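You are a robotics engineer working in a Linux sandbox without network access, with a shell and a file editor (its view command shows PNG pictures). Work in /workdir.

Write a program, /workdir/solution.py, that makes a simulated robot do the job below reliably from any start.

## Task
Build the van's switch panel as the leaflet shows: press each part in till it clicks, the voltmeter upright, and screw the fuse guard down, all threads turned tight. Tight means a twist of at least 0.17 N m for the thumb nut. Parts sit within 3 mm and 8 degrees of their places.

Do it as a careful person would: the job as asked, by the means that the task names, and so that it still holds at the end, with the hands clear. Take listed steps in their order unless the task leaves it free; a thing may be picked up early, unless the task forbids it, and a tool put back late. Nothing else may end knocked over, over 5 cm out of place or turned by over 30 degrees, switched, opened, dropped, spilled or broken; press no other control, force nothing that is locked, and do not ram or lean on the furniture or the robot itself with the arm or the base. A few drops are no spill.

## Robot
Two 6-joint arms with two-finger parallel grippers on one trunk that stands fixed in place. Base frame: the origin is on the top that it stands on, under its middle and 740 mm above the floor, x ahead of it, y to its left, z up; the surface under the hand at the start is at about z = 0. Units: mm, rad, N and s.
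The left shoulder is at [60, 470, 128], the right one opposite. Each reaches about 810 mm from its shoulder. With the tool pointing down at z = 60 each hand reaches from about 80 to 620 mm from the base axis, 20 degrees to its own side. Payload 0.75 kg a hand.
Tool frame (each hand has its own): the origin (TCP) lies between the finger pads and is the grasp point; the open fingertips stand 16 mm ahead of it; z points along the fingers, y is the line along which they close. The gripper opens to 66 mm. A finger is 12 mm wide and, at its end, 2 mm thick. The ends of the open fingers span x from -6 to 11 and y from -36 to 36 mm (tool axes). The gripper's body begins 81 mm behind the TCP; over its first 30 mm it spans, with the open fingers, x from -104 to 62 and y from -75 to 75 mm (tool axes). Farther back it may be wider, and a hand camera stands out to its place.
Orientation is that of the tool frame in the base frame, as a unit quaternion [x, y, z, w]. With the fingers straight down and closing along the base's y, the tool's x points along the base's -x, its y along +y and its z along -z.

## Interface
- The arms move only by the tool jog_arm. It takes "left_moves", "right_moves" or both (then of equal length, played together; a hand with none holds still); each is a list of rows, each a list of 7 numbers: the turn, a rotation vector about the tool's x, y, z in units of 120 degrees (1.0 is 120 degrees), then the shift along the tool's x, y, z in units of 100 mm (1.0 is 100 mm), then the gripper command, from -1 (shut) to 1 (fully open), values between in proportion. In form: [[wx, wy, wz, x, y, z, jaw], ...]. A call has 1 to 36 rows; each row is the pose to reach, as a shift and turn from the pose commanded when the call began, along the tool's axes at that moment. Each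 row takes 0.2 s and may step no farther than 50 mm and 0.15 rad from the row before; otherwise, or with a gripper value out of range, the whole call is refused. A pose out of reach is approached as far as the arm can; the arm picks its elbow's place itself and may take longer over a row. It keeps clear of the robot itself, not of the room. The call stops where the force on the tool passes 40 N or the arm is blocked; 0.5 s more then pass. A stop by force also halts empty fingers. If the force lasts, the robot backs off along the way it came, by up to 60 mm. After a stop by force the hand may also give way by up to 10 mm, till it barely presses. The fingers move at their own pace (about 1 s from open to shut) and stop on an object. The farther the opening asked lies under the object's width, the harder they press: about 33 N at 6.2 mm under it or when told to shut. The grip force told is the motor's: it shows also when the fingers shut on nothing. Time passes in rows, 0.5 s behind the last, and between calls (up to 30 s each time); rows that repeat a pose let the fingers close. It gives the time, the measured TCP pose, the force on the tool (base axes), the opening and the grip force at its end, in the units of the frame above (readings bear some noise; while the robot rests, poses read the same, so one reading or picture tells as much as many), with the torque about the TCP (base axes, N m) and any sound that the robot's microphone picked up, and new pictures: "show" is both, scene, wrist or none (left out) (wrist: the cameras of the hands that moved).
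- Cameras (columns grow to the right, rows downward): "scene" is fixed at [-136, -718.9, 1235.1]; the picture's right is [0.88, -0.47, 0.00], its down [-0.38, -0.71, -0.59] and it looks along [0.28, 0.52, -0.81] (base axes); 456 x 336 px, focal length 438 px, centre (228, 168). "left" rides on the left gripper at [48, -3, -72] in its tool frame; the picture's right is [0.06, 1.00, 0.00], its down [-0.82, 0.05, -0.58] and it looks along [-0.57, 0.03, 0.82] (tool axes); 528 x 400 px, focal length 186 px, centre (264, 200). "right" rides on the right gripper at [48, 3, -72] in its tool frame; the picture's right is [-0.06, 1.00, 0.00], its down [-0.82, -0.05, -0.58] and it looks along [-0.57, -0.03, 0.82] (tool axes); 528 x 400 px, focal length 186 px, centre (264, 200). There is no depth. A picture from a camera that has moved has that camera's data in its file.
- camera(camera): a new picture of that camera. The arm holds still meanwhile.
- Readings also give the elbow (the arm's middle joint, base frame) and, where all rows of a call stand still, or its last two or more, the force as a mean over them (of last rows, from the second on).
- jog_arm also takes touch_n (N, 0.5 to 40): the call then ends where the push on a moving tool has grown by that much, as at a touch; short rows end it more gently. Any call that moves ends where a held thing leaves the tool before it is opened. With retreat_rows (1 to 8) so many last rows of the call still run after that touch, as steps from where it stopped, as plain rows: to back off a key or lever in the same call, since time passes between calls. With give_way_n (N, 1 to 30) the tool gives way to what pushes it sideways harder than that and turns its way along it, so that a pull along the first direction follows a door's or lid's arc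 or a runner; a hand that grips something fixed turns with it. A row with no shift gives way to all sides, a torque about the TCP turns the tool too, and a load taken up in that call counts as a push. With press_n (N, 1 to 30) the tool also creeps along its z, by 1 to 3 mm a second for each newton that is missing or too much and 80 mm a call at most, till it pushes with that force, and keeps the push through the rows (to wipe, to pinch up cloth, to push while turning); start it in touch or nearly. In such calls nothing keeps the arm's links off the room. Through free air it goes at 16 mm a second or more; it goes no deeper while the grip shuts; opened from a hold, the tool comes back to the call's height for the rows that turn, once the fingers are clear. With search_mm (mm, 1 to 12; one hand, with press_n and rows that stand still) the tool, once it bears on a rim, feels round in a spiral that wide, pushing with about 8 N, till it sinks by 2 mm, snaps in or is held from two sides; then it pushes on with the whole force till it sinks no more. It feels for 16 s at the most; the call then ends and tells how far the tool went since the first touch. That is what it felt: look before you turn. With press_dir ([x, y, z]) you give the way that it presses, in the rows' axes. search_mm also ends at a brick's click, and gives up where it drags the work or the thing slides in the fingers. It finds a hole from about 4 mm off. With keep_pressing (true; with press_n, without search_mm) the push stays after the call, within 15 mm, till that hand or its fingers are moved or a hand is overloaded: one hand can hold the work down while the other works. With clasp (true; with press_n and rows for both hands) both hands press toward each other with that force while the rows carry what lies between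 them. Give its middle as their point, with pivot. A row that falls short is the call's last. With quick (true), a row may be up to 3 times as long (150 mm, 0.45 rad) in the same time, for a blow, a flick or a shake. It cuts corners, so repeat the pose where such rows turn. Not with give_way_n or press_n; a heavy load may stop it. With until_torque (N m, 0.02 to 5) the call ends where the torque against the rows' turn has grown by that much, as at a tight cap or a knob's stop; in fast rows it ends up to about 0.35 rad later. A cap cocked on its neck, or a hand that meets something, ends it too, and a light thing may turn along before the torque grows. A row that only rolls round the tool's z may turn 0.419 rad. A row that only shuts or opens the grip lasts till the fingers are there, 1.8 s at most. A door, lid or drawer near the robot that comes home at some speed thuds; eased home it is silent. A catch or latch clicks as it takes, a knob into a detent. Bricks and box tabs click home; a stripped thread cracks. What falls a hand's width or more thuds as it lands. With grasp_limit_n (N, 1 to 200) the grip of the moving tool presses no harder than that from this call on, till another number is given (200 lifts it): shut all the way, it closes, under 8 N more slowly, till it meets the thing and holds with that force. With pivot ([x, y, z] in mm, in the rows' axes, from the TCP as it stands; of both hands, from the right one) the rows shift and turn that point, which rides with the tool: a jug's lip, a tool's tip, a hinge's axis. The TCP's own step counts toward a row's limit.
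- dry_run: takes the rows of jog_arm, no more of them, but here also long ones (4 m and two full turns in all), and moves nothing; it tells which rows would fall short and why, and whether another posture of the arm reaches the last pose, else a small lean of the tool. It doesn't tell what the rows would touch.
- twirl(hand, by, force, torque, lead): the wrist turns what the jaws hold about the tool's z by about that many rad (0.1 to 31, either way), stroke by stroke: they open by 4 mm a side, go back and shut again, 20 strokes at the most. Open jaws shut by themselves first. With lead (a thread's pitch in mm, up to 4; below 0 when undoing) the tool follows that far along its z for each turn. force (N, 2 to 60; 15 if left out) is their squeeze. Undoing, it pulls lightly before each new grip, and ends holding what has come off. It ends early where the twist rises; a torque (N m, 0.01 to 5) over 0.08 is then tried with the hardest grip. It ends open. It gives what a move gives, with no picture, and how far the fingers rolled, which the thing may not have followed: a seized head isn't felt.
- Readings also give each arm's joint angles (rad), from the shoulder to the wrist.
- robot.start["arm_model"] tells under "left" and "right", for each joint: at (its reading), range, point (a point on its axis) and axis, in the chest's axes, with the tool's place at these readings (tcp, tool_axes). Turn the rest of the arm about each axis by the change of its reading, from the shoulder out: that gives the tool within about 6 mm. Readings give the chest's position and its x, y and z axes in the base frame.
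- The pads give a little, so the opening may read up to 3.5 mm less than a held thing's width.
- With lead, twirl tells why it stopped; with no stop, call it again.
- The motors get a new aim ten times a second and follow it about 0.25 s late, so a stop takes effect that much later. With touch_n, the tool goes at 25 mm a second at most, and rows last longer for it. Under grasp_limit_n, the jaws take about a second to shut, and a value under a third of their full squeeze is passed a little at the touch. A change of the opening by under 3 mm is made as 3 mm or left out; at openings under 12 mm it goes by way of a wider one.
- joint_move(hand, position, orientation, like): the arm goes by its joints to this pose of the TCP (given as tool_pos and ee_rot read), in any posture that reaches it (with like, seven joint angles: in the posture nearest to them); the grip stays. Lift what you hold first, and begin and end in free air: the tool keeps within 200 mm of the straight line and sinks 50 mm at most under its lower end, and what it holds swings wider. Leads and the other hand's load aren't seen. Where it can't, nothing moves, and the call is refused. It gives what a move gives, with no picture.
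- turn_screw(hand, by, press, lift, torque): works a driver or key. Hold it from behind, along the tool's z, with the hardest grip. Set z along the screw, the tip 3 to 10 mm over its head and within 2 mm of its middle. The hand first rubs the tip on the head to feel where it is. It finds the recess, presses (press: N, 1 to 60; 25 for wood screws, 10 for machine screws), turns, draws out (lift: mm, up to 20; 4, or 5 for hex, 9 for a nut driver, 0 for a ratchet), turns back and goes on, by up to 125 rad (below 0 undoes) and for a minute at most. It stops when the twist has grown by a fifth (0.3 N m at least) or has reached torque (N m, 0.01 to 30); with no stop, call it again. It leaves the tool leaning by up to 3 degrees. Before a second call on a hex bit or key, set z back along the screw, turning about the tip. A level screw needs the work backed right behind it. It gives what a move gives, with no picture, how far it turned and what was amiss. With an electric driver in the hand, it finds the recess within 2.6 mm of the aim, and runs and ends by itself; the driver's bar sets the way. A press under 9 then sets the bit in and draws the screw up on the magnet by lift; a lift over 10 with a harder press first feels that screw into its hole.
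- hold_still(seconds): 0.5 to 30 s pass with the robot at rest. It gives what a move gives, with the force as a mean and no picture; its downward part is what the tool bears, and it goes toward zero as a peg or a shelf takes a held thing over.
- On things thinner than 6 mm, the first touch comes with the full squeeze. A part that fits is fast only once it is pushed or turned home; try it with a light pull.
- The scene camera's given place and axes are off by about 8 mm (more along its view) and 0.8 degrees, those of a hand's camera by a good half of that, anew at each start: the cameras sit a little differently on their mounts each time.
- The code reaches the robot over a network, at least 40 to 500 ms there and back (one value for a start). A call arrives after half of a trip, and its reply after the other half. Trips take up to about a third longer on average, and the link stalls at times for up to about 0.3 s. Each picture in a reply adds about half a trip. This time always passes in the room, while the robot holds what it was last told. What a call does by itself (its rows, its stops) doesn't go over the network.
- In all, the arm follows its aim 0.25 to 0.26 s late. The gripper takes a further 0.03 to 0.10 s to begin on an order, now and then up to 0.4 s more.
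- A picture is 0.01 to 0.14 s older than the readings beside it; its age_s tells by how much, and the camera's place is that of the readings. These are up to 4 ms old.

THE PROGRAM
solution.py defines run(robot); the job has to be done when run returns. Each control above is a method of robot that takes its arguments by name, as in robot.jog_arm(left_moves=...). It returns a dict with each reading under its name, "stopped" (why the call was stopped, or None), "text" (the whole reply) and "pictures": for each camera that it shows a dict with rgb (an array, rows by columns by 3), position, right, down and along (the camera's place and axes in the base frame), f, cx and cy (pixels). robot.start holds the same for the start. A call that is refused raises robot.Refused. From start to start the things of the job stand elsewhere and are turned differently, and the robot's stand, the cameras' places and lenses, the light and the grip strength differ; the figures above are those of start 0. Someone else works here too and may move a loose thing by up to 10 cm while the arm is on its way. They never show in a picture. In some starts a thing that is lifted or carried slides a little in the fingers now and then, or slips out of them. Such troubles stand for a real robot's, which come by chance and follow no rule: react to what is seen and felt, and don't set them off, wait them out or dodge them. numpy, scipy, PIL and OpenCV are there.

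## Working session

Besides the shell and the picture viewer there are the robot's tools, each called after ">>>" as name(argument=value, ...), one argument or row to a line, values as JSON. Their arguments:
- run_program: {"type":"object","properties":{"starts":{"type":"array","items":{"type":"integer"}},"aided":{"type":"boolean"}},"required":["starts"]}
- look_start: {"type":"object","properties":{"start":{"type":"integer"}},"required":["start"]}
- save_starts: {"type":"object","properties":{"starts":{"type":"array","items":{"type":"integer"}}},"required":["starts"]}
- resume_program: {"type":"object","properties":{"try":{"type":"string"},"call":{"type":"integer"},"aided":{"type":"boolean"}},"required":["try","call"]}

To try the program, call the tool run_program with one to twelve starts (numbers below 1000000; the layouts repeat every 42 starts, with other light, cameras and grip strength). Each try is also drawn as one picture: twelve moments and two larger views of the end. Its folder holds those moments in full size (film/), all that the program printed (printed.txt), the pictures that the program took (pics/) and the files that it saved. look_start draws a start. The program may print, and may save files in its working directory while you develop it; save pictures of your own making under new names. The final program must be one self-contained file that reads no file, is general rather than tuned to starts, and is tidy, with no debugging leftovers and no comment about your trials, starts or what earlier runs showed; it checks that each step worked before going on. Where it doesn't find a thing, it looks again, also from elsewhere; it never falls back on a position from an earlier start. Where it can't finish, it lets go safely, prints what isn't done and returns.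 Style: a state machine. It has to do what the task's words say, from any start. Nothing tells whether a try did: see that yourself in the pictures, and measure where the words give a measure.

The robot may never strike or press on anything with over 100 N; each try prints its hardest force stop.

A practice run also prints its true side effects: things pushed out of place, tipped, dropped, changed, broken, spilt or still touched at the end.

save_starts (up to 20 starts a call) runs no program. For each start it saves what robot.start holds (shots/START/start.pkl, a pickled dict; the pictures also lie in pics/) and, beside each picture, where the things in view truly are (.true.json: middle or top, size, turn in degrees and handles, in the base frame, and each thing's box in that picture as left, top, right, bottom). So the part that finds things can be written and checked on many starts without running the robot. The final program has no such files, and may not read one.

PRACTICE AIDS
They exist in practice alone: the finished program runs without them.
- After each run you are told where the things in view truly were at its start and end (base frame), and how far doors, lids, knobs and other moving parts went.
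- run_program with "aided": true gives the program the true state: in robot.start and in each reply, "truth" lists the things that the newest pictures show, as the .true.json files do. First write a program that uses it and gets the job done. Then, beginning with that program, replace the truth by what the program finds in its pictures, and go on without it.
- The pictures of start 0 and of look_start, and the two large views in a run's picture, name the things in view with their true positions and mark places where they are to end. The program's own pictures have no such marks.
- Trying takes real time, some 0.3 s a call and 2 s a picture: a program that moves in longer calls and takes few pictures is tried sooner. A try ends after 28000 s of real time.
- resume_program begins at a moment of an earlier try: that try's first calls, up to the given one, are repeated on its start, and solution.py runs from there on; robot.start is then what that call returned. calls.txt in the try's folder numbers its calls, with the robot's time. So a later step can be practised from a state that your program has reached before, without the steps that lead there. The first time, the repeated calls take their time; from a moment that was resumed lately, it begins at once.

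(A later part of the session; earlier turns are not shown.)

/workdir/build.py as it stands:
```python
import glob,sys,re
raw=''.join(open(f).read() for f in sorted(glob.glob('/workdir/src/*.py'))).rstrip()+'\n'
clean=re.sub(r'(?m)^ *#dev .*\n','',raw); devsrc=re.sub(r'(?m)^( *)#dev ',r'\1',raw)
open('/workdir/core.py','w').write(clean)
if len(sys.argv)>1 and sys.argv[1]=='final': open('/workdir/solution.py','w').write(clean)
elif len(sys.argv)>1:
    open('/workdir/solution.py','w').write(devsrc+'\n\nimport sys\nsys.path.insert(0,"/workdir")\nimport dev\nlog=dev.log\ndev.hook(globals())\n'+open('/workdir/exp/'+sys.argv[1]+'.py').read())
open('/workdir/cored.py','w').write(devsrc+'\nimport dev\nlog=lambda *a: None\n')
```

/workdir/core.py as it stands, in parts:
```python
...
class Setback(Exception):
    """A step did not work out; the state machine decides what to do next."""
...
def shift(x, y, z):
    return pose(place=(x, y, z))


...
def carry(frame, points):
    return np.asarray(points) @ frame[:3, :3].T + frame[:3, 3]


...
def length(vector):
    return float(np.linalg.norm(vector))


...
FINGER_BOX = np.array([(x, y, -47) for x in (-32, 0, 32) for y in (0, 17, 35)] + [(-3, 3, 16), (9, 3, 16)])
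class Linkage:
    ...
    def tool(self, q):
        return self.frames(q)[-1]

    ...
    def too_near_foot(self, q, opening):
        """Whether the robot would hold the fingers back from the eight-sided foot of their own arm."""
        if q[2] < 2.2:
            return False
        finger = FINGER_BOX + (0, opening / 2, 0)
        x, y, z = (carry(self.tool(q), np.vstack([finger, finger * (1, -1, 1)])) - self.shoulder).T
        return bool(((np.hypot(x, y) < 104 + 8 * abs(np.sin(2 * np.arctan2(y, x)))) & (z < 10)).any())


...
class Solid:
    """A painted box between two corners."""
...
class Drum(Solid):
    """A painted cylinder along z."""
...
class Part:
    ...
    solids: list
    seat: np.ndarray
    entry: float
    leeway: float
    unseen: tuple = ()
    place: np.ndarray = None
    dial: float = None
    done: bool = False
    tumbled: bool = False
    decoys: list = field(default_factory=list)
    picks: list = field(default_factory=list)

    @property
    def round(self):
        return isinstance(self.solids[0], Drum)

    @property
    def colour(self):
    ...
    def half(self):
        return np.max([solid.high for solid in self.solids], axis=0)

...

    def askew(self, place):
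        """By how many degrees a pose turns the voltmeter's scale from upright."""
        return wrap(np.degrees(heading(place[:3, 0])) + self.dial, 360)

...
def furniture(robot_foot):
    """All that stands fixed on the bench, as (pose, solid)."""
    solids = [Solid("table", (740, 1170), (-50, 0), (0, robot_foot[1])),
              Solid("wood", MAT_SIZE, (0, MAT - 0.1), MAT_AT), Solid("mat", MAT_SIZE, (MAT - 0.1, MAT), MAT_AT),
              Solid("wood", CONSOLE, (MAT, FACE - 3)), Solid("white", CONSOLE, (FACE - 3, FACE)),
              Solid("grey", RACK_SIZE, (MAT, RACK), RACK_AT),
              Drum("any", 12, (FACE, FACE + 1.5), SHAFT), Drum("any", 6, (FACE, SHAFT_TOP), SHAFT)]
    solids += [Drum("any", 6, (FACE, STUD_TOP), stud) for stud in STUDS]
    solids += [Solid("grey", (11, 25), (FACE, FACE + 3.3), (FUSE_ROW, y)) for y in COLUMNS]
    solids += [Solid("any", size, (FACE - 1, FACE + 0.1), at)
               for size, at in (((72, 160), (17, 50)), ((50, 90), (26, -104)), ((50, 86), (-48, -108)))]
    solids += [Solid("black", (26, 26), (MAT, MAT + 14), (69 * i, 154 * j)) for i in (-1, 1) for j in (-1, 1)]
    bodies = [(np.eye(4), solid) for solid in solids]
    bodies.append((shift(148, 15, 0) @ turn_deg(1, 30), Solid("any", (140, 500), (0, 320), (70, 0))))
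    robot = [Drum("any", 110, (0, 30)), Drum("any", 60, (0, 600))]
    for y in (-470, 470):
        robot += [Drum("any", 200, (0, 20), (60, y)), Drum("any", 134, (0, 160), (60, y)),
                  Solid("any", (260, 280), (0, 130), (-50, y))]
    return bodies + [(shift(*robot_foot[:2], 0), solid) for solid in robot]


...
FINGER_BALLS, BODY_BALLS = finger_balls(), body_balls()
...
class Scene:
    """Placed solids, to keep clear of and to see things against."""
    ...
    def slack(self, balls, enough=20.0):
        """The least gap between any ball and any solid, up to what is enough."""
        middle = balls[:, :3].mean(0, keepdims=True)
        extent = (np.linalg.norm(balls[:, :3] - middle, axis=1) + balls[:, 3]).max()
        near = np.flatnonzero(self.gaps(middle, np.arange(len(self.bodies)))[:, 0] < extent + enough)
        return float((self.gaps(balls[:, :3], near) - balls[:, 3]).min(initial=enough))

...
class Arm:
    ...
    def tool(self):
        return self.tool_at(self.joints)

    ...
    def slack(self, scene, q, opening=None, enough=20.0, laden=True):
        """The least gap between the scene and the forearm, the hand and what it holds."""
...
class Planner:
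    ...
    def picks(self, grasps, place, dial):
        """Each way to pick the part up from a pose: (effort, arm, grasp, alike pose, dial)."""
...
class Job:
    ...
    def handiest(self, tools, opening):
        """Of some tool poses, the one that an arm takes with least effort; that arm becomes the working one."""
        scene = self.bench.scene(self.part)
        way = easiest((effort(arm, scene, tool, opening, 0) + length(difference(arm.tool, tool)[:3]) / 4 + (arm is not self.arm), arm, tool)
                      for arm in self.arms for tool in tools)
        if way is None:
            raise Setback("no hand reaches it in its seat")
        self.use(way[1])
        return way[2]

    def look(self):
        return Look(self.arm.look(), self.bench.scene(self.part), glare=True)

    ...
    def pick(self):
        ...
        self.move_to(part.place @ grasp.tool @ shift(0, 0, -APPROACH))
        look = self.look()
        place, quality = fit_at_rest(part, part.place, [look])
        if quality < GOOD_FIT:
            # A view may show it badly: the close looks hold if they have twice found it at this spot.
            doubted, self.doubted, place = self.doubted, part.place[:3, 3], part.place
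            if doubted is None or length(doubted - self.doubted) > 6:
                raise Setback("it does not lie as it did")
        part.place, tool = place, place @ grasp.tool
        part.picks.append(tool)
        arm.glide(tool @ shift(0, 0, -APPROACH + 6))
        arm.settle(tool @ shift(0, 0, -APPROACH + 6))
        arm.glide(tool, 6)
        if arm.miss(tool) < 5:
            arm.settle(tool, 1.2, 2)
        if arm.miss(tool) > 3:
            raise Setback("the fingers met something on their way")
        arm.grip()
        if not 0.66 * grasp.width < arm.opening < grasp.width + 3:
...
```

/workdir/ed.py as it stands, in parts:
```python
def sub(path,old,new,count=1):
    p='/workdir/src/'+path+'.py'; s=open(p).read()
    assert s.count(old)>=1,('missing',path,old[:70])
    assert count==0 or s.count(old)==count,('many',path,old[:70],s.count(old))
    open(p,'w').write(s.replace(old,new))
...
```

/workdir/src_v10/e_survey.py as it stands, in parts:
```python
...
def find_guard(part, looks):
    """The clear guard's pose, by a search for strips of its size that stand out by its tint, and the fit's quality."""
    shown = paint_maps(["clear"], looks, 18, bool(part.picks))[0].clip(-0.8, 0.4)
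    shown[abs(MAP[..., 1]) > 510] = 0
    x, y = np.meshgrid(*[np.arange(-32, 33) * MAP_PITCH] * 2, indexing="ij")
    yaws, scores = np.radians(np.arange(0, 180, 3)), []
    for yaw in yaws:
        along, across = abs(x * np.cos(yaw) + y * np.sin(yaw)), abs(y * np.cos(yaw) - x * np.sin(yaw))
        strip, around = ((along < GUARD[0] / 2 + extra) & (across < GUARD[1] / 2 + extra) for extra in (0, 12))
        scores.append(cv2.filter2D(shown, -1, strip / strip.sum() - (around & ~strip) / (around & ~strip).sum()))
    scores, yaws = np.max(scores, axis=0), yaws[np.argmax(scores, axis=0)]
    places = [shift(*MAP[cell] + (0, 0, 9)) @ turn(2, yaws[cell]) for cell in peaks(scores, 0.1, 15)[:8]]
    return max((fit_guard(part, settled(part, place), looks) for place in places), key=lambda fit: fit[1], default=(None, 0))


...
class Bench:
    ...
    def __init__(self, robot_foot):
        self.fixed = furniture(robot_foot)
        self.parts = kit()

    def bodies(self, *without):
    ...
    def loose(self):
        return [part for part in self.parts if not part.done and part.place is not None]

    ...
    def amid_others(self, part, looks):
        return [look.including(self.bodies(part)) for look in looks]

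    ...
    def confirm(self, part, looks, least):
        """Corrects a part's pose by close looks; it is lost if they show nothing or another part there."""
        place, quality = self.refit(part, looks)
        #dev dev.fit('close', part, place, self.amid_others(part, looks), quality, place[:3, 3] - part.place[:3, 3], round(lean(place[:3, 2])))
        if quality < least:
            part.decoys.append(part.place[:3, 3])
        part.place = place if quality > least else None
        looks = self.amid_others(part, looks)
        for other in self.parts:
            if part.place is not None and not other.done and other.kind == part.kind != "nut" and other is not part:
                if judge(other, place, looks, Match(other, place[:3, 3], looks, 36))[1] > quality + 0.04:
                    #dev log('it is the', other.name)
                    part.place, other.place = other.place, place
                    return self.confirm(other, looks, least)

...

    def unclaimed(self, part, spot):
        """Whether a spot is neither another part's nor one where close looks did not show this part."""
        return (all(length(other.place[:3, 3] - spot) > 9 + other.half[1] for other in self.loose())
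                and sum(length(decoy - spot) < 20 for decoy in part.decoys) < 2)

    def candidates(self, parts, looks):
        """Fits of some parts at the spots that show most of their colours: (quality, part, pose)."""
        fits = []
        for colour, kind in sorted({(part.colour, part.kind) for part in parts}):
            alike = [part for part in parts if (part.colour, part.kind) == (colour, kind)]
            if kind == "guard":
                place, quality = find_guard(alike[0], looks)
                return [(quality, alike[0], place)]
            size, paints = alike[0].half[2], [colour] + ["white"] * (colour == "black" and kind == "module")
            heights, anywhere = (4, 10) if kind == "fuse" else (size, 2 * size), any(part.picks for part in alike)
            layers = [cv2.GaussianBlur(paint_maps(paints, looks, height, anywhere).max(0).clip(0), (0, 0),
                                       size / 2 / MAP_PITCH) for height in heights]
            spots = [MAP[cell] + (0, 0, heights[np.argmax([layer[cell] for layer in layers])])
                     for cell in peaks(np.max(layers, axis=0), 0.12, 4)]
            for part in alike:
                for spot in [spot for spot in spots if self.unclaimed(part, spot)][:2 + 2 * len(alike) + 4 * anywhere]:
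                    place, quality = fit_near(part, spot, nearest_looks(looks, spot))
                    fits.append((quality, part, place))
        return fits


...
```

```bash
cd /workdir && cat > /tmp/e1.py <<'E'
from ed import *
sub('a_base','''        """Whether the robot would hold the fingers back from the eight-sided foot of their own arm."""
        if q[2] < 2.2:
            return False
        finger = FINGER_BOX + (0, opening / 2, 0)
        x, y, z = (carry(self.tool(q), np.vstack([finger, finger * (1, -1, 1)])) - self.shoulder).T
        return bool(((np.hypot(x, y) < 104 + 8 * abs(np.sin(2 * np.arctan2(y, x)))) & (z < 10)).any())
''','''        """Whether the robot would hold the hand back from the eight-sided foot of its own arm."""
        def within(points, radius, top):
            x, y, z = (carry(self.tool(q), points) - self.shoulder).T
            return ((np.hypot(x, y) < radius + 8 * abs(np.sin(2 * np.arctan2(y, x)))) & (z < top)).any()

        finger = FINGER_BOX + (0, opening / 2, 0)
        return q[2] > 2.2 and (within(np.vstack([finger, finger * (1, -1, 1)]), 104, 10) or within(BODY_BALLS[:, :3], 114, -33))
''')
sub('b_kit','''    robot = [Drum("any", 110, (0, 30)), Drum("any", 60, (0, 600))]
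    for y in (-470, 470):
        robot += [Drum("any", 200, (0, 20), (60, y)), Drum("any", 134, (0, 160), (60, y)),
                  Solid("any", (260, 280), (0, 130), (-50, y))]
    return bodies + [(shift(*robot_foot[:2], 0), solid) for solid in robot]
''','''    return bodies + robot_bodies(robot_foot)


def robot_bodies(foot):
    """The robot's trunk and the feet of its arms, as (pose, solid)."""
    solids = [Drum("any", 110, (0, 30)), Drum("any", 60, (0, 600))]
    for y in (-470, 470):
        solids += [Drum("any", 200, (0, 20), (60, y)), Drum("any", 134, (0, 160), (60, y)),
                   Solid("any", (260, 280), (0, 130), (-50, y))]
    return [(shift(*foot[:2], 0), solid) for solid in solids]
''')
sub('b_kit','''    tumbled: bool = False
''','''    touched: bool = False
    tumbled: bool = False
''')
sub('e_survey','''        self.fixed = furniture(robot_foot)
''','''        self.fixed = furniture(robot_foot)
        self.robot = Scene(robot_bodies(robot_foot))
''')
sub('e_survey','bool(part.picks))[0]','part.touched)[0]')
sub('e_survey','any(part.picks for part in alike)','any(part.touched for part in alike)')
sub('e_survey','''        if quality < least:
            part.decoys.append(part.place[:3, 3])
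        part.place = place if quality > least else None
        looks = self.amid_others(part, looks)
        for other in self.parts:
            if part.place is not None and not other.done and other.kind == part.kind != "nut" and other is not part:
''','''        if quality < least or self.on_robot(part, place[:3, 3]):
            return part.lose()
        part.place, looks = place, self.amid_others(part, looks)
        for other in self.parts:
            if not other.done and other.kind == part.kind != "nut" and other is not part:
''')
sub('e_survey','''    def unclaimed(self, part, spot):
        """Whether a spot is neither another part's nor one where close looks did not show this part."""
        return (all(length(other.place[:3, 3] - spot) > 9 + other.half[1] for other in self.loose())
                and sum(length(decoy - spot) < 20 for decoy in part.decoys) < 2)
''','''    def on_robot(self, part, spot):
        """Whether what looks like a part at a spot is a piece of the robot, which is as black as some of them."""
        return self.robot.slack(np.array([[*spot, 0.7 * part.half.min()]])) < 0

    def unclaimed(self, part, spot):
        """Whether a spot is neither another part's, nor the robot's, nor one where this part was sought in vain."""
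        return (all(length(other.place[:3, 3] - spot) > 9 + other.half[1] for other in self.loose())
                and not self.on_robot(part, spot) and sum(length(decoy - spot) < 20 for decoy in part.decoys) < 2)
''')
sub('b_kit','''    def askew(self, place):''','''    def lose(self):
        """Notes that the part is not where it was thought to be."""
        self.decoys.append(self.place[:3, 3])
        self.place = None

    def askew(self, place):''')
sub('j_job','''        if way is None:
            raise Setback("there is no way to grip it")
        _, arm, grasp, part.place, part.dial = way
''','''        if way is None:
            if not part.touched:
                part.lose()
            raise Setback("there is no way to grip it")
        _, arm, grasp, part.place, part.dial = way
        part.picks.append(part.place @ grasp.tool)
''')
sub('j_job','''        part.place, tool = place, place @ grasp.tool
        part.picks.append(tool)
''','''        part.place, part.touched, tool = place, True, place @ grasp.tool
''')
E
python3 /tmp/e1.py && python3 build.py full && grep -n "picks" src/*.py | grep -v "h_plan"; sed -n '/def confirm/,/def review/p' src/e_survey.py; (time python3 t60.py "045*") 2>&1 | cut -c1-250
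```

```text
src/b_kit.py:120:    "decoys" are spots where it was sought in vain, "picks" the tool poses that were tried on it.
src/b_kit.py:135:    picks: list = field(default_factory=list)
src/j_job.py:197:        part.picks.append(part.place @ grasp.tool)
    def confirm(self, part, looks, least):
        """Corrects a part's pose by close looks; it is lost if they show nothing or another part there."""
        place, quality = self.refit(part, looks)
        #dev dev.fit('close', part, place, self.amid_others(part, looks), quality, place[:3, 3] - part.place[:3, 3], round(lean(place[:3, 2])))
        if quality < least or self.on_robot(part, place[:3, 3]):
            return part.lose()
        part.place, looks = place, self.amid_others(part, looks)
        for other in self.parts:
            if not other.done and other.kind == part.kind != "nut" and other is not part:
                if judge(other, place, looks, Match(other, place[:3, 3], looks, 36))[1] > quality + 0.04:
                    #dev log('it is the', other.name)
                    part.place, other.place = other.place, place
                    return self.confirm(other, looks, least)

    def review(self, looks, *besides):
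045_start126 40s tint 0.94
045_start129 32s tint 0.76
045_start134 33s tint 0.80
045_start136 33s tint 0.54
045_start143 33s tint 0.95
045_start145 34s tint 0.93
   OFF knob at [ 142. -252.   12.] by [ 3.  1. -1.] 78 31 q0.59
045_start152 33s tint 0.91
045_start159 35s voltmeter 0.34(0.34), tint 0.76
045_start164 31s voltmeter 0.41, tint 0.90
045_start166 32s tint 0.53

real	2m54.455s
user	5m33.199s
sys	0m1.275s
```

```bash
cd /workdir; python3 build.py full; python3 -c "import ast;ast.parse(open('solution.py').read())"; free -m
```

```text
               total        used        free      shared  buff/cache   available
Mem:            3984         357        3633          13         237        3627
Swap:              0           0           0
```

>>> run_program(
  starts=[187,201,206,172,176,203,175,180,169,192],
  aided=true,
)

```text
start 187: the program ran to its end; ended at 2760 s after 1194 calls; force stops 0; side effects: none; picture: runs/047_start187/film.png
truly, at the start (base frame, mm): fuse guard middle [405.0, -330.0, 18.0], turned -88.0 degrees; rocker module middle [181.0, 145.0, 18.0], turned 166.0 degrees; rocker module middle [176.0, -32.0, 17.0], turned -152.0 degrees; rocker module middle [423.0, 203.0, 21.0], turned 152.0 degrees; blade fuse middle [359.0, 425.0, 3.0], turned -113.0 degrees; blade fuse middle [370.0, 267.0, 12.0], turned 79.0 degrees; blade fuse middle [304.0, 235.0, 12.0], turned -50.0 degrees; blade fuse middle [434.0, 279.0, 12.0], turned 46.0 degrees; voltmeter middle [195.0, -264.0, 26.0], turned -163.0 degrees; charging module middle [351.0, -256.0, 26.0], turned -163.0 degrees; outlet module middle [259.0, -422.0, 26.0], turned 147.0 degrees; dimmer knob middle [479.0, -273.0, 13.0], turned -123.0 degrees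; thumb nut middle [469.0, -347.0, 16.0], turned 169.0 degrees; thumb nut middle [332.0, -437.0, 16.0], turned 141.0 degrees; orange t-shirt middle [398.0, -757.0, 32.0], its own corners (two of the hem, then the upper outer ends) [[337.0, -761.0, 2.0], [390.0, -755.0, 1.0], [431.0, -858.0, 1.0], [347.0, -682.0, 1.0]], the middle of its top edge [481.0, -766.0, 3.0], 18% lying open; switch panel leaflet middle [596.0, -29.0, 133.0], turned -89.0 degrees
truly, at the end (base frame, mm): fuse guard middle [294.0, 28.0, 62.0], turned 90.0 degrees; rocker module middle [373.0, 87.0, 48.0], turned 90.0 degrees; rocker module middle [373.0, 48.0, 48.0], turned 90.0 degrees; rocker module middle [373.0, 9.0, 48.0], turned 89.0 degrees; rocker module middle [373.0, -30.0, 48.0], turned 89.0 degrees; blade fuse middle [293.0, 87.0, 56.0], turned 90.0 degrees; blade fuse middle [293.0, 49.0, 56.0], turned 90.0 degrees; voltmeter middle [373.0, -99.0, 46.0], turned -89.0 degrees; charging module middle [373.0, -151.0, 46.0], turned 32.0 degrees; outlet module middle [299.0, -151.0, 46.0], turned -34.0 degrees; dimmer knob middle [299.0, -106.0, 64.0], turned 120.0 degrees; thumb nut middle [293.0, 119.0, 78.0], turned -130.0 degrees; thumb nut middle [293.0, -62.0, 77.0], turned -57.0 degrees; orange t-shirt middle [398.0, -757.0, 32.0], its own corners (two of the hem, then the upper outer ends) [[337.0, -761.0, 2.0], [390.0, -755.0, 1.0], [431.0, -858.0, 1.0], [347.0, -682.0, 1.0]], the middle of its top edge [481.0, -766.0, 3.0], 18% lying open
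truly, parts that move: label printer cover turns from 0 (shut) to 110 (open) degrees: -0 at the start, -0 to -0 on the way, -0 at the end
outlet: it does not lie as it did
outlet: it is not where it was seen
red fuse: it did not click home
left nut: the thread has not taken it
The panel is built.

start 201: the program ran to its end; ended at 2425 s after 1034 calls; force stops 0; side effects: none; picture: runs/047_start201/film.png
truly, at the start (base frame, mm): fuse guard middle [412.0, -431.0, 18.0], turned 111.0 degrees; rocker module middle [251.0, 384.0, 21.0], turned -20.0 degrees; rocker module middle [377.0, 357.0, 21.0], turned -160.0 degrees; rocker module middle [289.0, 199.0, 21.0], turned -112.0 degrees; rocker module middle [258.0, 262.0, 21.0], turned 74.0 degrees; blade fuse middle [357.0, 405.0, 12.0], turned 161.0 degrees; blade fuse middle [218.0, 197.0, 12.0], turned -98.0 degrees; blade fuse middle [429.0, 319.0, 12.0], turned 161.0 degrees; blade fuse middle [194.0, 166.0, 12.0], turned -132.0 degrees; voltmeter middle [461.0, -252.0, 26.0], turned 20.0 degrees; charging module middle [347.0, -292.0, 26.0], turned 123.0 degrees; outlet module middle [207.0, -15.0, 26.0], turned 5.0 degrees; dimmer knob middle [217.0, -149.0, 17.0], turned -73.0 degrees; thumb nut middle [180.0, -229.0, 9.0], turned 45.0 degrees; thumb nut middle [181.0, -377.0, 10.0], turned 14.0 degrees; switch console middle [340.0, -20.0, 45.0], turned -90.0 degrees
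truly, at the end (base frame, mm): fuse guard middle [293.0, 29.0, 62.0], turned 90.0 degrees; rocker module middle [373.0, 87.0, 48.0], turned 90.0 degrees; rocker module middle [373.0, 48.0, 48.0], turned 90.0 degrees; rocker module middle [373.0, 9.0, 48.0], turned 90.0 degrees; rocker module middle [373.0, -30.0, 48.0], turned 89.0 degrees; blade fuse middle [293.0, 87.0, 56.0], turned 90.0 degrees; blade fuse middle [293.0, 48.0, 56.0], turned 90.0 degrees; voltmeter middle [373.0, -99.0, 46.0], turned -89.0 degrees; charging module middle [373.0, -151.0, 46.0], turned -125.0 degrees; outlet module middle [299.0, -151.0, 46.0], turned 151.0 degrees; dimmer knob middle [299.0, -106.0, 64.0], turned -77.0 degrees; thumb nut middle [293.0, 119.0, 77.0], turned 147.0 degrees; thumb nut middle [293.0, -62.0, 77.0], turned -160.0 degrees; orange t-shirt middle [398.0, -757.0, 32.0], its own corners (two of the hem, then the upper outer ends) [[337.0, -761.0, 2.0], [390.0, -755.0, 1.0], [431.0, -858.0, 1.0], [347.0, -682.0, 1.0]], the middle of its top edge [481.0, -766.0, 3.0], 18% lying open
The panel is built.

start 206: the program ran to its end; ended at 2521 s after 1154 calls; force stops 0; side effects: none; picture: runs/047_start206/film.png
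truly, at the start (base frame, mm): fuse guard middle [405.0, -330.0, 18.0], turned -88.0 degrees; rocker module middle [444.0, 262.0, 21.0], turned -44.0 degrees; rocker module middle [413.0, 329.0, 21.0], turned -160.0 degrees; rocker module middle [181.0, 264.0, 18.0], turned 171.0 degrees; rocker module middle [248.0, 391.0, 21.0], turned -39.0 degrees; blade fuse middle [186.0, 370.0, 9.0], turned -77.0 degrees; blade fuse middle [183.0, 76.0, 7.0], turned 116.0 degrees; blade fuse middle [408.0, 203.0, 12.0], turned -109.0 degrees; blade fuse middle [200.0, 211.0, 12.0], turned 138.0 degrees; voltmeter middle [312.0, -480.0, 16.0], turned 7.0 degrees; charging module middle [213.0, -438.0, 26.0], turned 75.0 degrees; outlet module middle [320.0, -338.0, 26.0], turned 97.0 degrees; dimmer knob middle [181.0, -211.0, 13.0], turned -118.0 degrees; thumb nut middle [457.0, -282.0, 16.0], turned 161.0 degrees; thumb nut middle [463.0, -334.0, 16.0], turned -156.0 degrees; switch console middle [340.0, -20.0, 45.0], turned -90.0 degrees
truly, at the end (base frame, mm): fuse guard middle [295.0, 30.0, 62.0], turned -90.0 degrees; rocker module middle [375.0, 88.0, 48.0], turned 90.0 degrees; rocker module middle [374.0, 49.0, 48.0], turned 90.0 degrees; rocker module middle [374.0, 10.0, 48.0], turned 90.0 degrees; rocker module middle [374.0, -29.0, 48.0], turned 90.0 degrees; blade fuse middle [294.0, 88.0, 56.0], turned 90.0 degrees; blade fuse middle [294.0, 49.0, 56.0], turned 91.0 degrees; voltmeter middle [374.0, -98.0, 46.0], turned -89.0 degrees; charging module middle [374.0, -150.0, 46.0], turned 145.0 degrees; outlet module middle [300.0, -149.0, 46.0], turned 131.0 degrees; dimmer knob middle [300.0, -104.0, 64.0], turned 156.0 degrees; thumb nut middle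 [294.0, -60.0, 77.0], turned 14.0 degrees; thumb nut middle [295.0, 121.0, 77.0], turned 37.0 degrees; orange t-shirt middle [399.0, -757.0, 32.0], its own corners (two of the hem, then the upper outer ends) [[337.0, -761.0, 2.0], [390.0, -755.0, 1.0], [432.0, -858.0, 1.0], [348.0, -682.0, 1.0]], the middle of its top edge [481.0, -766.0, 3.0], 18% lying open
voltmeter: it does not lie as it did
brown fuse: it did not click home
The panel is built.

start 172: the program ran to its end; ended at 3568 s after 1387 calls; force stops 1, the hardest at 47 N; side effects: none; picture: runs/047_start172/film.png
truly, at the start (base frame, mm): fuse guard middle [405.0, -280.0, 18.0], turned -88.0 degrees; rocker module middle [386.0, 335.0, 21.0], turned -3.0 degrees; rocker module middle [211.0, 272.0, 21.0], turned -50.0 degrees; rocker module middle [257.0, 344.0, 21.0], turned -13.0 degrees; rocker module middle [200.0, 41.0, 21.0], turned 45.0 degrees; blade fuse middle [417.0, 415.0, 12.0], turned -164.0 degrees; blade fuse middle [325.0, 445.0, 12.0], turned 10.0 degrees; blade fuse middle [283.0, 475.0, 10.0], turned -179.0 degrees; blade fuse middle [190.0, 466.0, 7.0], turned -179.0 degrees; voltmeter middle [225.0, -314.0, 26.0], turned 69.0 degrees; charging module middle [223.0, -394.0, 26.0], turned 42.0 degrees; outlet module middle [323.0, -212.0, 26.0], turned -151.0 degrees; dimmer knob middle [191.0, -173.0, 17.0], turned 135.0 degrees; thumb nut middle [461.0, -269.0, 16.0], turned -161.0 degrees; thumb nut middle [469.0, -320.0, 16.0], turned -131.0 degrees; switch console middle [340.0, 30.0, 45.0], turned -90.0 degrees
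truly, at the end (base frame, mm): fuse guard middle [294.0, 78.0, 62.0], turned -90.0 degrees; rocker module middle [373.0, 137.0, 48.0], turned 91.0 degrees; rocker module middle [373.0, 98.0, 48.0], turned 90.0 degrees; rocker module middle [374.0, 20.0, 48.0], turned -90.0 degrees; blade fuse middle [293.0, 137.0, 56.0], turned 90.0 degrees; blade fuse middle [294.0, 98.0, 56.0], turned 91.0 degrees; voltmeter middle [374.0, -49.0, 46.0], turned -90.0 degrees; charging module middle [374.0, -101.0, 46.0], turned 64.0 degrees; outlet module middle [300.0, -101.0, 46.0], turned -152.0 degrees; dimmer knob middle [300.0, -56.0, 64.0], turned 50.0 degrees; thumb nut middle [293.0, 169.0, 77.0], turned 41.0 degrees; thumb nut middle [294.0, -12.0, 77.0], turned 76.0 degrees; orange t-shirt middle [398.0, -707.0, 32.0], its own corners (two of the hem, then the upper outer ends) [[337.0, -711.0, 2.0], [390.0, -705.0, 1.0], [431.0, -808.0, 1.0], [347.0, -632.0, 1.0]], the middle of its top edge [481.0, -716.0, 3.0], 18% lying open
blue fuse: the fingers did not close on it
blue fuse: the left arm fell short of its aim
blue fuse: the left arm fell short of its aim
blue fuse: the fingers did not close on it
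blue fuse: the fingers did not close on it
blue fuse: the fingers did not close on it
blue fuse: the fingers did not close on it
blue fuse: the fingers did not close on it
blue fuse: it has shifted in the fingers
blue fuse: the right arm was stopped: stopped in row 1 (right hand): the force on the tool passed its limit at 47 N (the readings are from after the stop); the commanded pose is now the measured one
The panel is built.

start 176: the program ran to its end; ended at 2680 s after 1135 calls; force stops 0; side effects: none; picture: runs/047_start176/film.png
truly, at the start (base frame, mm): fuse guard middle [295.0, -321.0, 18.0], turned -178.0 degrees; rocker module middle [175.0, 256.0, 15.0], turned -180.0 degrees; rocker module middle [448.0, 290.0, 21.0], turned -64.0 degrees; rocker module middle [223.0, 190.0, 21.0], turned -151.0 degrees; rocker module middle [176.0, 389.0, 17.0], turned -163.0 degrees; blade fuse middle [187.0, 46.0, 10.0], turned -43.0 degrees; blade fuse middle [225.0, 307.0, 12.0], turned -18.0 degrees; blade fuse middle [213.0, 130.0, 12.0], turned -4.0 degrees; blade fuse middle [361.0, 353.0, 12.0], turned 25.0 degrees; voltmeter middle [211.0, -5.0, 26.0], turned 166.0 degrees; charging module middle [242.0, -482.0, 16.0], turned 175.0 degrees; outlet module middle [461.0, -384.0, 26.0], turned 174.0 degrees; dimmer knob middle [194.0, -382.0, 17.0], turned 124.0 degrees; thumb nut middle [181.0, -437.0, 10.0], turned 44.0 degrees; thumb nut middle [325.0, -386.0, 16.0], turned -90.0 degrees; switch console middle [340.0, -20.0, 45.0], turned -90.0 degrees
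truly, at the end (base frame, mm): fuse guard middle [294.0, 30.0, 62.0], turned -90.0 degrees; rocker module middle [374.0, 88.0, 48.0], turned 90.0 degrees; rocker module middle [373.0, 49.0, 48.0], turned 91.0 degrees; rocker module middle [373.0, 10.0, 48.0], turned 90.0 degrees; rocker module middle [373.0, -29.0, 48.0], turned 90.0 degrees; blade fuse middle [293.0, 88.0, 56.0], turned 90.0 degrees; blade fuse middle [293.0, 49.0, 56.0], turned 89.0 degrees; voltmeter middle [373.0, -98.0, 46.0], turned -89.0 degrees; charging module middle [373.0, -150.0, 46.0], turned 34.0 degrees; outlet module middle [299.0, -150.0, 46.0], turned 106.0 degrees; dimmer knob middle [299.0, -105.0, 64.0], turned -162.0 degrees; thumb nut middle [293.0, -61.0, 77.0], turned -131.0 degrees; thumb nut middle [293.0, 120.0, 77.0], turned 165.0 degrees; orange t-shirt middle [398.0, -757.0, 32.0], its own corners (two of the hem, then the upper outer ends) [[337.0, -761.0, 2.0], [390.0, -755.0, 1.0], [431.0, -858.0, 1.0], [347.0, -682.0, 1.0]], the middle of its top edge [481.0, -766.0, 3.0], 18% lying open
orange fuse: it did not click home
right nut: the right arm was stopped: stopped in row 1 (right hand): the held thing left the tool; the commanded pose is now the measured one
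The panel is built.

start 203: the program ran to its end; ended at 2740 s after 1210 calls; force stops 0; side effects: none; picture: runs/047_start203/film.png
truly, at the start (base frame, mm): fuse guard middle [276.0, -332.0, 18.0], turned -179.0 degrees; rocker module middle [216.0, 95.0, 21.0], turned 111.0 degrees; rocker module middle [373.0, 351.0, 21.0], turned -162.0 degrees; rocker module middle [310.0, 198.0, 21.0], turned 173.0 degrees; rocker module middle [236.0, 203.0, 21.0], turned -94.0 degrees; blade fuse middle [243.0, 161.0, 12.0], turned 149.0 degrees; blade fuse middle [379.0, 406.0, 12.0], turned 167.0 degrees; blade fuse middle [196.0, 41.0, 12.0], turned 134.0 degrees; voltmeter middle [504.0, -342.0, 16.0], turned 128.0 degrees; charging module middle [353.0, -256.0, 26.0], turned -159.0 degrees; outlet module middle [329.0, -473.0, 16.0], turned -7.0 degrees; dimmer knob middle [295.0, -241.0, 17.0], turned 86.0 degrees; thumb nut middle [231.0, -279.0, 16.0], turned -64.0 degrees; thumb nut middle [211.0, -220.0, 16.0], turned -64.0 degrees; switch console middle [340.0, -20.0, 45.0], turned -90.0 degrees; switch kit board middle [330.0, -20.0, 11.0], turned -90.0 degrees
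truly, at the end (base frame, mm): fuse guard middle [293.0, 28.0, 62.0], turned -90.0 degrees; rocker module middle [373.0, 87.0, 48.0], turned 89.0 degrees; rocker module middle [373.0, 48.0, 48.0], turned 90.0 degrees; rocker module middle [373.0, 9.0, 48.0], turned 90.0 degrees; rocker module middle [373.0, -30.0, 48.0], turned 90.0 degrees; blade fuse middle [293.0, 87.0, 56.0], turned 90.0 degrees; blade fuse middle [293.0, 48.0, 56.0], turned 90.0 degrees; voltmeter middle [373.0, -99.0, 46.0], turned -90.0 degrees; charging module middle [373.0, -151.0, 46.0], turned -78.0 degrees; outlet module middle [299.0, -151.0, 46.0], turned -100.0 degrees; dimmer knob middle [299.0, -106.0, 64.0], turned 103.0 degrees; thumb nut middle [293.0, 119.0, 77.0], turned 14.0 degrees; thumb nut middle [293.0, -62.0, 77.0], turned -54.0 degrees; orange t-shirt middle [398.0, -757.0, 32.0], its own corners (two of the hem, then the upper outer ends) [[337.0, -761.0, 2.0], [390.0, -755.0, 1.0], [431.0, -858.0, 1.0], [347.0, -682.0, 1.0]], the middle of its top edge [481.0, -766.0, 3.0], 18% lying open
brown fuse: it did not click home
right nut: the right arm was stopped: stopped in row 1 (right hand): the held thing left the tool; the commanded pose is now the measured one
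The panel is built.

start 175: the program ran to its end; ended at 2333 s after 1091 calls; force stops 0; side effects: none; picture: runs/047_start175/film.png
truly, at the start (base frame, mm): fuse guard middle [439.0, -391.0, 18.0], turned 70.0 degrees; rocker module middle [193.0, -75.0, 21.0], turned -122.0 degrees; rocker module middle [223.0, 168.0, 21.0], turned 38.0 degrees; rocker module middle [175.0, 245.0, 17.0], turned 172.0 degrees; rocker module middle [289.0, 245.0, 21.0], turned 112.0 degrees; blade fuse middle [272.0, 159.0, 12.0], turned 0.0 degrees; blade fuse middle [177.0, 403.0, 3.0], turned 165.0 degrees; blade fuse middle [388.0, 279.0, 12.0], turned 28.0 degrees; voltmeter middle [213.0, -353.0, 26.0], turned 7.0 degrees; charging module middle [231.0, -427.0, 26.0], turned -100.0 degrees; outlet module middle [305.0, -306.0, 26.0], turned -119.0 degrees; dimmer knob middle [191.0, 28.0, 17.0], turned 60.0 degrees; thumb nut middle [281.0, -461.0, 9.0], turned -22.0 degrees; thumb nut middle [301.0, -399.0, 16.0], turned -108.0 degrees; switch console middle [340.0, -20.0, 45.0], turned -90.0 degrees; switch kit board middle [330.0, -20.0, 11.0], turned -90.0 degrees
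truly, at the end (base frame, mm): fuse guard middle [293.0, 29.0, 62.0], turned 90.0 degrees; rocker module middle [373.0, 87.0, 48.0], turned 91.0 degrees; rocker module middle [373.0, 48.0, 48.0], turned 90.0 degrees; rocker module middle [373.0, 9.0, 48.0], turned 90.0 degrees; rocker module middle [373.0, -30.0, 48.0], turned -90.0 degrees; blade fuse middle [293.0, 87.0, 57.0], turned 90.0 degrees; blade fuse middle [293.0, 48.0, 56.0], turned 91.0 degrees; voltmeter middle [373.0, -99.0, 46.0], turned -91.0 degrees; charging module middle [373.0, -151.0, 46.0], turned -34.0 degrees; outlet module middle [299.0, -151.0, 46.0], turned 56.0 degrees; dimmer knob middle [299.0, -106.0, 64.0], turned -41.0 degrees; thumb nut middle [293.0, 119.0, 77.0], turned -24.0 degrees; thumb nut middle [293.0, -62.0, 77.0], turned 82.0 degrees; orange t-shirt middle [398.0, -757.0, 32.0], its own corners (two of the hem, then the upper outer ends) [[337.0, -761.0, 2.0], [390.0, -755.0, 1.0], [431.0, -858.0, 1.0], [347.0, -682.0, 1.0]], the middle of its top edge [481.0, -766.0, 3.0], 18% lying open
blue fuse: it did not click home
The panel is built.

start 180: the program ran to its end; ended at 2451 s after 1121 calls; force stops 0; side effects: none; picture: runs/047_start180/film.png
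truly, at the start (base frame, mm): fuse guard middle [478.0, -352.0, 17.0], turned 38.0 degrees; rocker module middle [284.0, 215.0, 21.0], turned -80.0 degrees; rocker module middle [426.0, 386.0, 21.0], turned -35.0 degrees; rocker module middle [391.0, 301.0, 21.0], turned -27.0 degrees; rocker module middle [244.0, 354.0, 21.0], turned 96.0 degrees; blade fuse middle [467.0, 220.0, 12.0], turned 13.0 degrees; blade fuse middle [299.0, 329.0, 12.0], turned -74.0 degrees; blade fuse middle [436.0, 301.0, 12.0], turned 78.0 degrees; blade fuse middle [181.0, 239.0, 10.0], turned -103.0 degrees; voltmeter middle [277.0, -445.0, 26.0], turned -147.0 degrees; charging module middle [193.0, -131.0, 26.0], turned 10.0 degrees; outlet module middle [198.0, -299.0, 26.0], turned 171.0 degrees; dimmer knob middle [233.0, 18.0, 17.0], turned 115.0 degrees; thumb nut middle [287.0, -296.0, 16.0], turned 96.0 degrees; thumb nut middle [358.0, -421.0, 16.0], turned -90.0 degrees; switch console middle [340.0, -20.0, 45.0], turned -90.0 degrees
truly, at the end (base frame, mm): fuse guard middle [293.0, 29.0, 62.0], turned 90.0 degrees; rocker module middle [373.0, 87.0, 48.0], turned 91.0 degrees; rocker module middle [373.0, 48.0, 48.0], turned 90.0 degrees; rocker module middle [373.0, 9.0, 48.0], turned 90.0 degrees; rocker module middle [374.0, -30.0, 48.0], turned 91.0 degrees; blade fuse middle [293.0, 87.0, 56.0], turned 91.0 degrees; blade fuse middle [293.0, 48.0, 56.0], turned 90.0 degrees; voltmeter middle [373.0, -99.0, 46.0], turned -89.0 degrees; charging module middle [373.0, -151.0, 46.0], turned 36.0 degrees; outlet module middle [299.0, -151.0, 46.0], turned -146.0 degrees; dimmer knob middle [299.0, -106.0, 64.0], turned -164.0 degrees; thumb nut middle [293.0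, 119.0, 78.0], turned 14.0 degrees; thumb nut middle [293.0, -62.0, 77.0], turned 165.0 degrees; orange t-shirt middle [399.0, -757.0, 32.0], its own corners (two of the hem, then the upper outer ends) [[337.0, -761.0, 2.0], [390.0, -755.0, 1.0], [432.0, -858.0, 1.0], [348.0, -682.0, 1.0]], the middle of its top edge [481.0, -766.0, 3.0], 18% lying open
red fuse: it did not click home
brown fuse: it did not click home
The panel is built.

start 169: the program ran to its end; ended at 2650 s after 1178 calls; force stops 0; side effects: none; picture: runs/047_start169/film.png
truly, at the start (base frame, mm): fuse guard middle [442.0, -312.0, 18.0], turned -86.0 degrees; rocker module middle [410.0, 210.0, 21.0], turned -28.0 degrees; rocker module middle [259.0, 283.0, 21.0], turned -152.0 degrees; rocker module middle [434.0, 378.0, 21.0], turned -58.0 degrees; rocker module middle [176.0, 376.0, 17.0], turned 167.0 degrees; blade fuse middle [306.0, 172.0, 12.0], turned 28.0 degrees; blade fuse middle [442.0, 280.0, 12.0], turned -68.0 degrees; blade fuse middle [384.0, 315.0, 12.0], turned 68.0 degrees; blade fuse middle [223.0, 102.0, 12.0], turned 82.0 degrees; voltmeter middle [346.0, -271.0, 26.0], turned -28.0 degrees; charging module middle [231.0, -81.0, 26.0], turned -173.0 degrees; outlet module middle [287.0, -392.0, 26.0], turned -21.0 degrees; dimmer knob middle [168.0, -293.0, 12.0], turned -88.0 degrees; thumb nut middle [244.0, -235.0, 16.0], turned 23.0 degrees; thumb nut middle [376.0, -456.0, 12.0], turned -7.0 degrees; switch console middle [340.0, -20.0, 45.0], turned -90.0 degrees
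truly, at the end (base frame, mm): fuse guard middle [293.0, 30.0, 62.0], turned 90.0 degrees; rocker module middle [373.0, 88.0, 48.0], turned 90.0 degrees; rocker module middle [373.0, 49.0, 48.0], turned 90.0 degrees; rocker module middle [373.0, 10.0, 48.0], turned 89.0 degrees; rocker module middle [374.0, -29.0, 48.0], turned 90.0 degrees; blade fuse middle [293.0, 88.0, 56.0], turned 90.0 degrees; blade fuse middle [293.0, 50.0, 56.0], turned 90.0 degrees; voltmeter middle [373.0, -98.0, 46.0], turned -89.0 degrees; charging module middle [373.0, -150.0, 46.0], turned -56.0 degrees; outlet module middle [299.0, -150.0, 46.0], turned -18.0 degrees; dimmer knob middle [299.0, -105.0, 64.0], turned -92.0 degrees; thumb nut middle [293.0, 120.0, 77.0], turned -170.0 degrees; thumb nut middle [293.0, -61.0, 77.0], turned -79.0 degrees; orange t-shirt middle [398.0, -757.0, 32.0], its own corners (two of the hem, then the upper outer ends) [[337.0, -761.0, 2.0], [390.0, -755.0, 1.0], [431.0, -858.0, 1.0], [347.0, -682.0, 1.0]], the middle of its top edge [481.0, -766.0, 3.0], 18% lying open
red fuse: it did not click home
left nut: the thread has not taken it
The panel is built.

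start 192: the program ran to its end; ended at 2257 s after 1092 calls; force stops 0; side effects: none; picture: runs/047_start192/film.png
truly, at the start (base frame, mm): fuse guard middle [422.0, -382.0, 18.0], turned 87.0 degrees; rocker module middle [366.0, 240.0, 21.0], turned 180.0 degrees; rocker module middle [389.0, 369.0, 21.0], turned -103.0 degrees; rocker module middle [298.0, 179.0, 21.0], turned 117.0 degrees; rocker module middle [199.0, 141.0, 21.0], turned -136.0 degrees; blade fuse middle [194.0, 195.0, 12.0], turned 141.0 degrees; blade fuse middle [420.0, 324.0, 12.0], turned -81.0 degrees; blade fuse middle [247.0, 174.0, 12.0], turned 126.0 degrees; blade fuse middle [445.0, 309.0, 12.0], turned 129.0 degrees; voltmeter middle [197.0, -46.0, 26.0], turned -27.0 degrees; charging module middle [294.0, -376.0, 26.0], turned 5.0 degrees; outlet module middle [193.0, 34.0, 26.0], turned -12.0 degrees; dimmer knob middle [230.0, -144.0, 17.0], turned -5.0 degrees; thumb nut middle [181.0, -139.0, 9.0], turned -109.0 degrees; thumb nut middle [345.0, -336.0, 16.0], turned -45.0 degrees; switch console middle [340.0, -20.0, 45.0], turned -90.0 degrees
truly, at the end (base frame, mm): fuse guard middle [294.0, 30.0, 62.0], turned 89.0 degrees; rocker module middle [374.0, 88.0, 48.0], turned 90.0 degrees; rocker module middle [374.0, 49.0, 48.0], turned 90.0 degrees; rocker module middle [374.0, 10.0, 48.0], turned 90.0 degrees; rocker module middle [374.0, -29.0, 48.0], turned 89.0 degrees; blade fuse middle [294.0, 88.0, 56.0], turned 91.0 degrees; blade fuse middle [294.0, 50.0, 56.0], turned 90.0 degrees; voltmeter middle [374.0, -98.0, 46.0], turned -91.0 degrees; charging module middle [374.0, -150.0, 46.0], turned 0.0 degrees; outlet module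 middle [300.0, -150.0, 46.0], turned -124.0 degrees; dimmer knob middle [300.0, -105.0, 64.0], turned -114.0 degrees; thumb nut middle [294.0, -61.0, 77.0], turned 100.0 degrees; thumb nut middle [294.0, 120.0, 77.0], turned -132.0 degrees; orange t-shirt middle [398.0, -757.0, 32.0], its own corners (two of the hem, then the upper outer ends) [[337.0, -761.0, 2.0], [390.0, -755.0, 1.0], [431.0, -858.0, 1.0], [347.0, -682.0, 1.0]], the middle of its top edge [481.0, -766.0, 3.0], 18% lying open
red fuse: it is not where it was seen
The panel is built.
```

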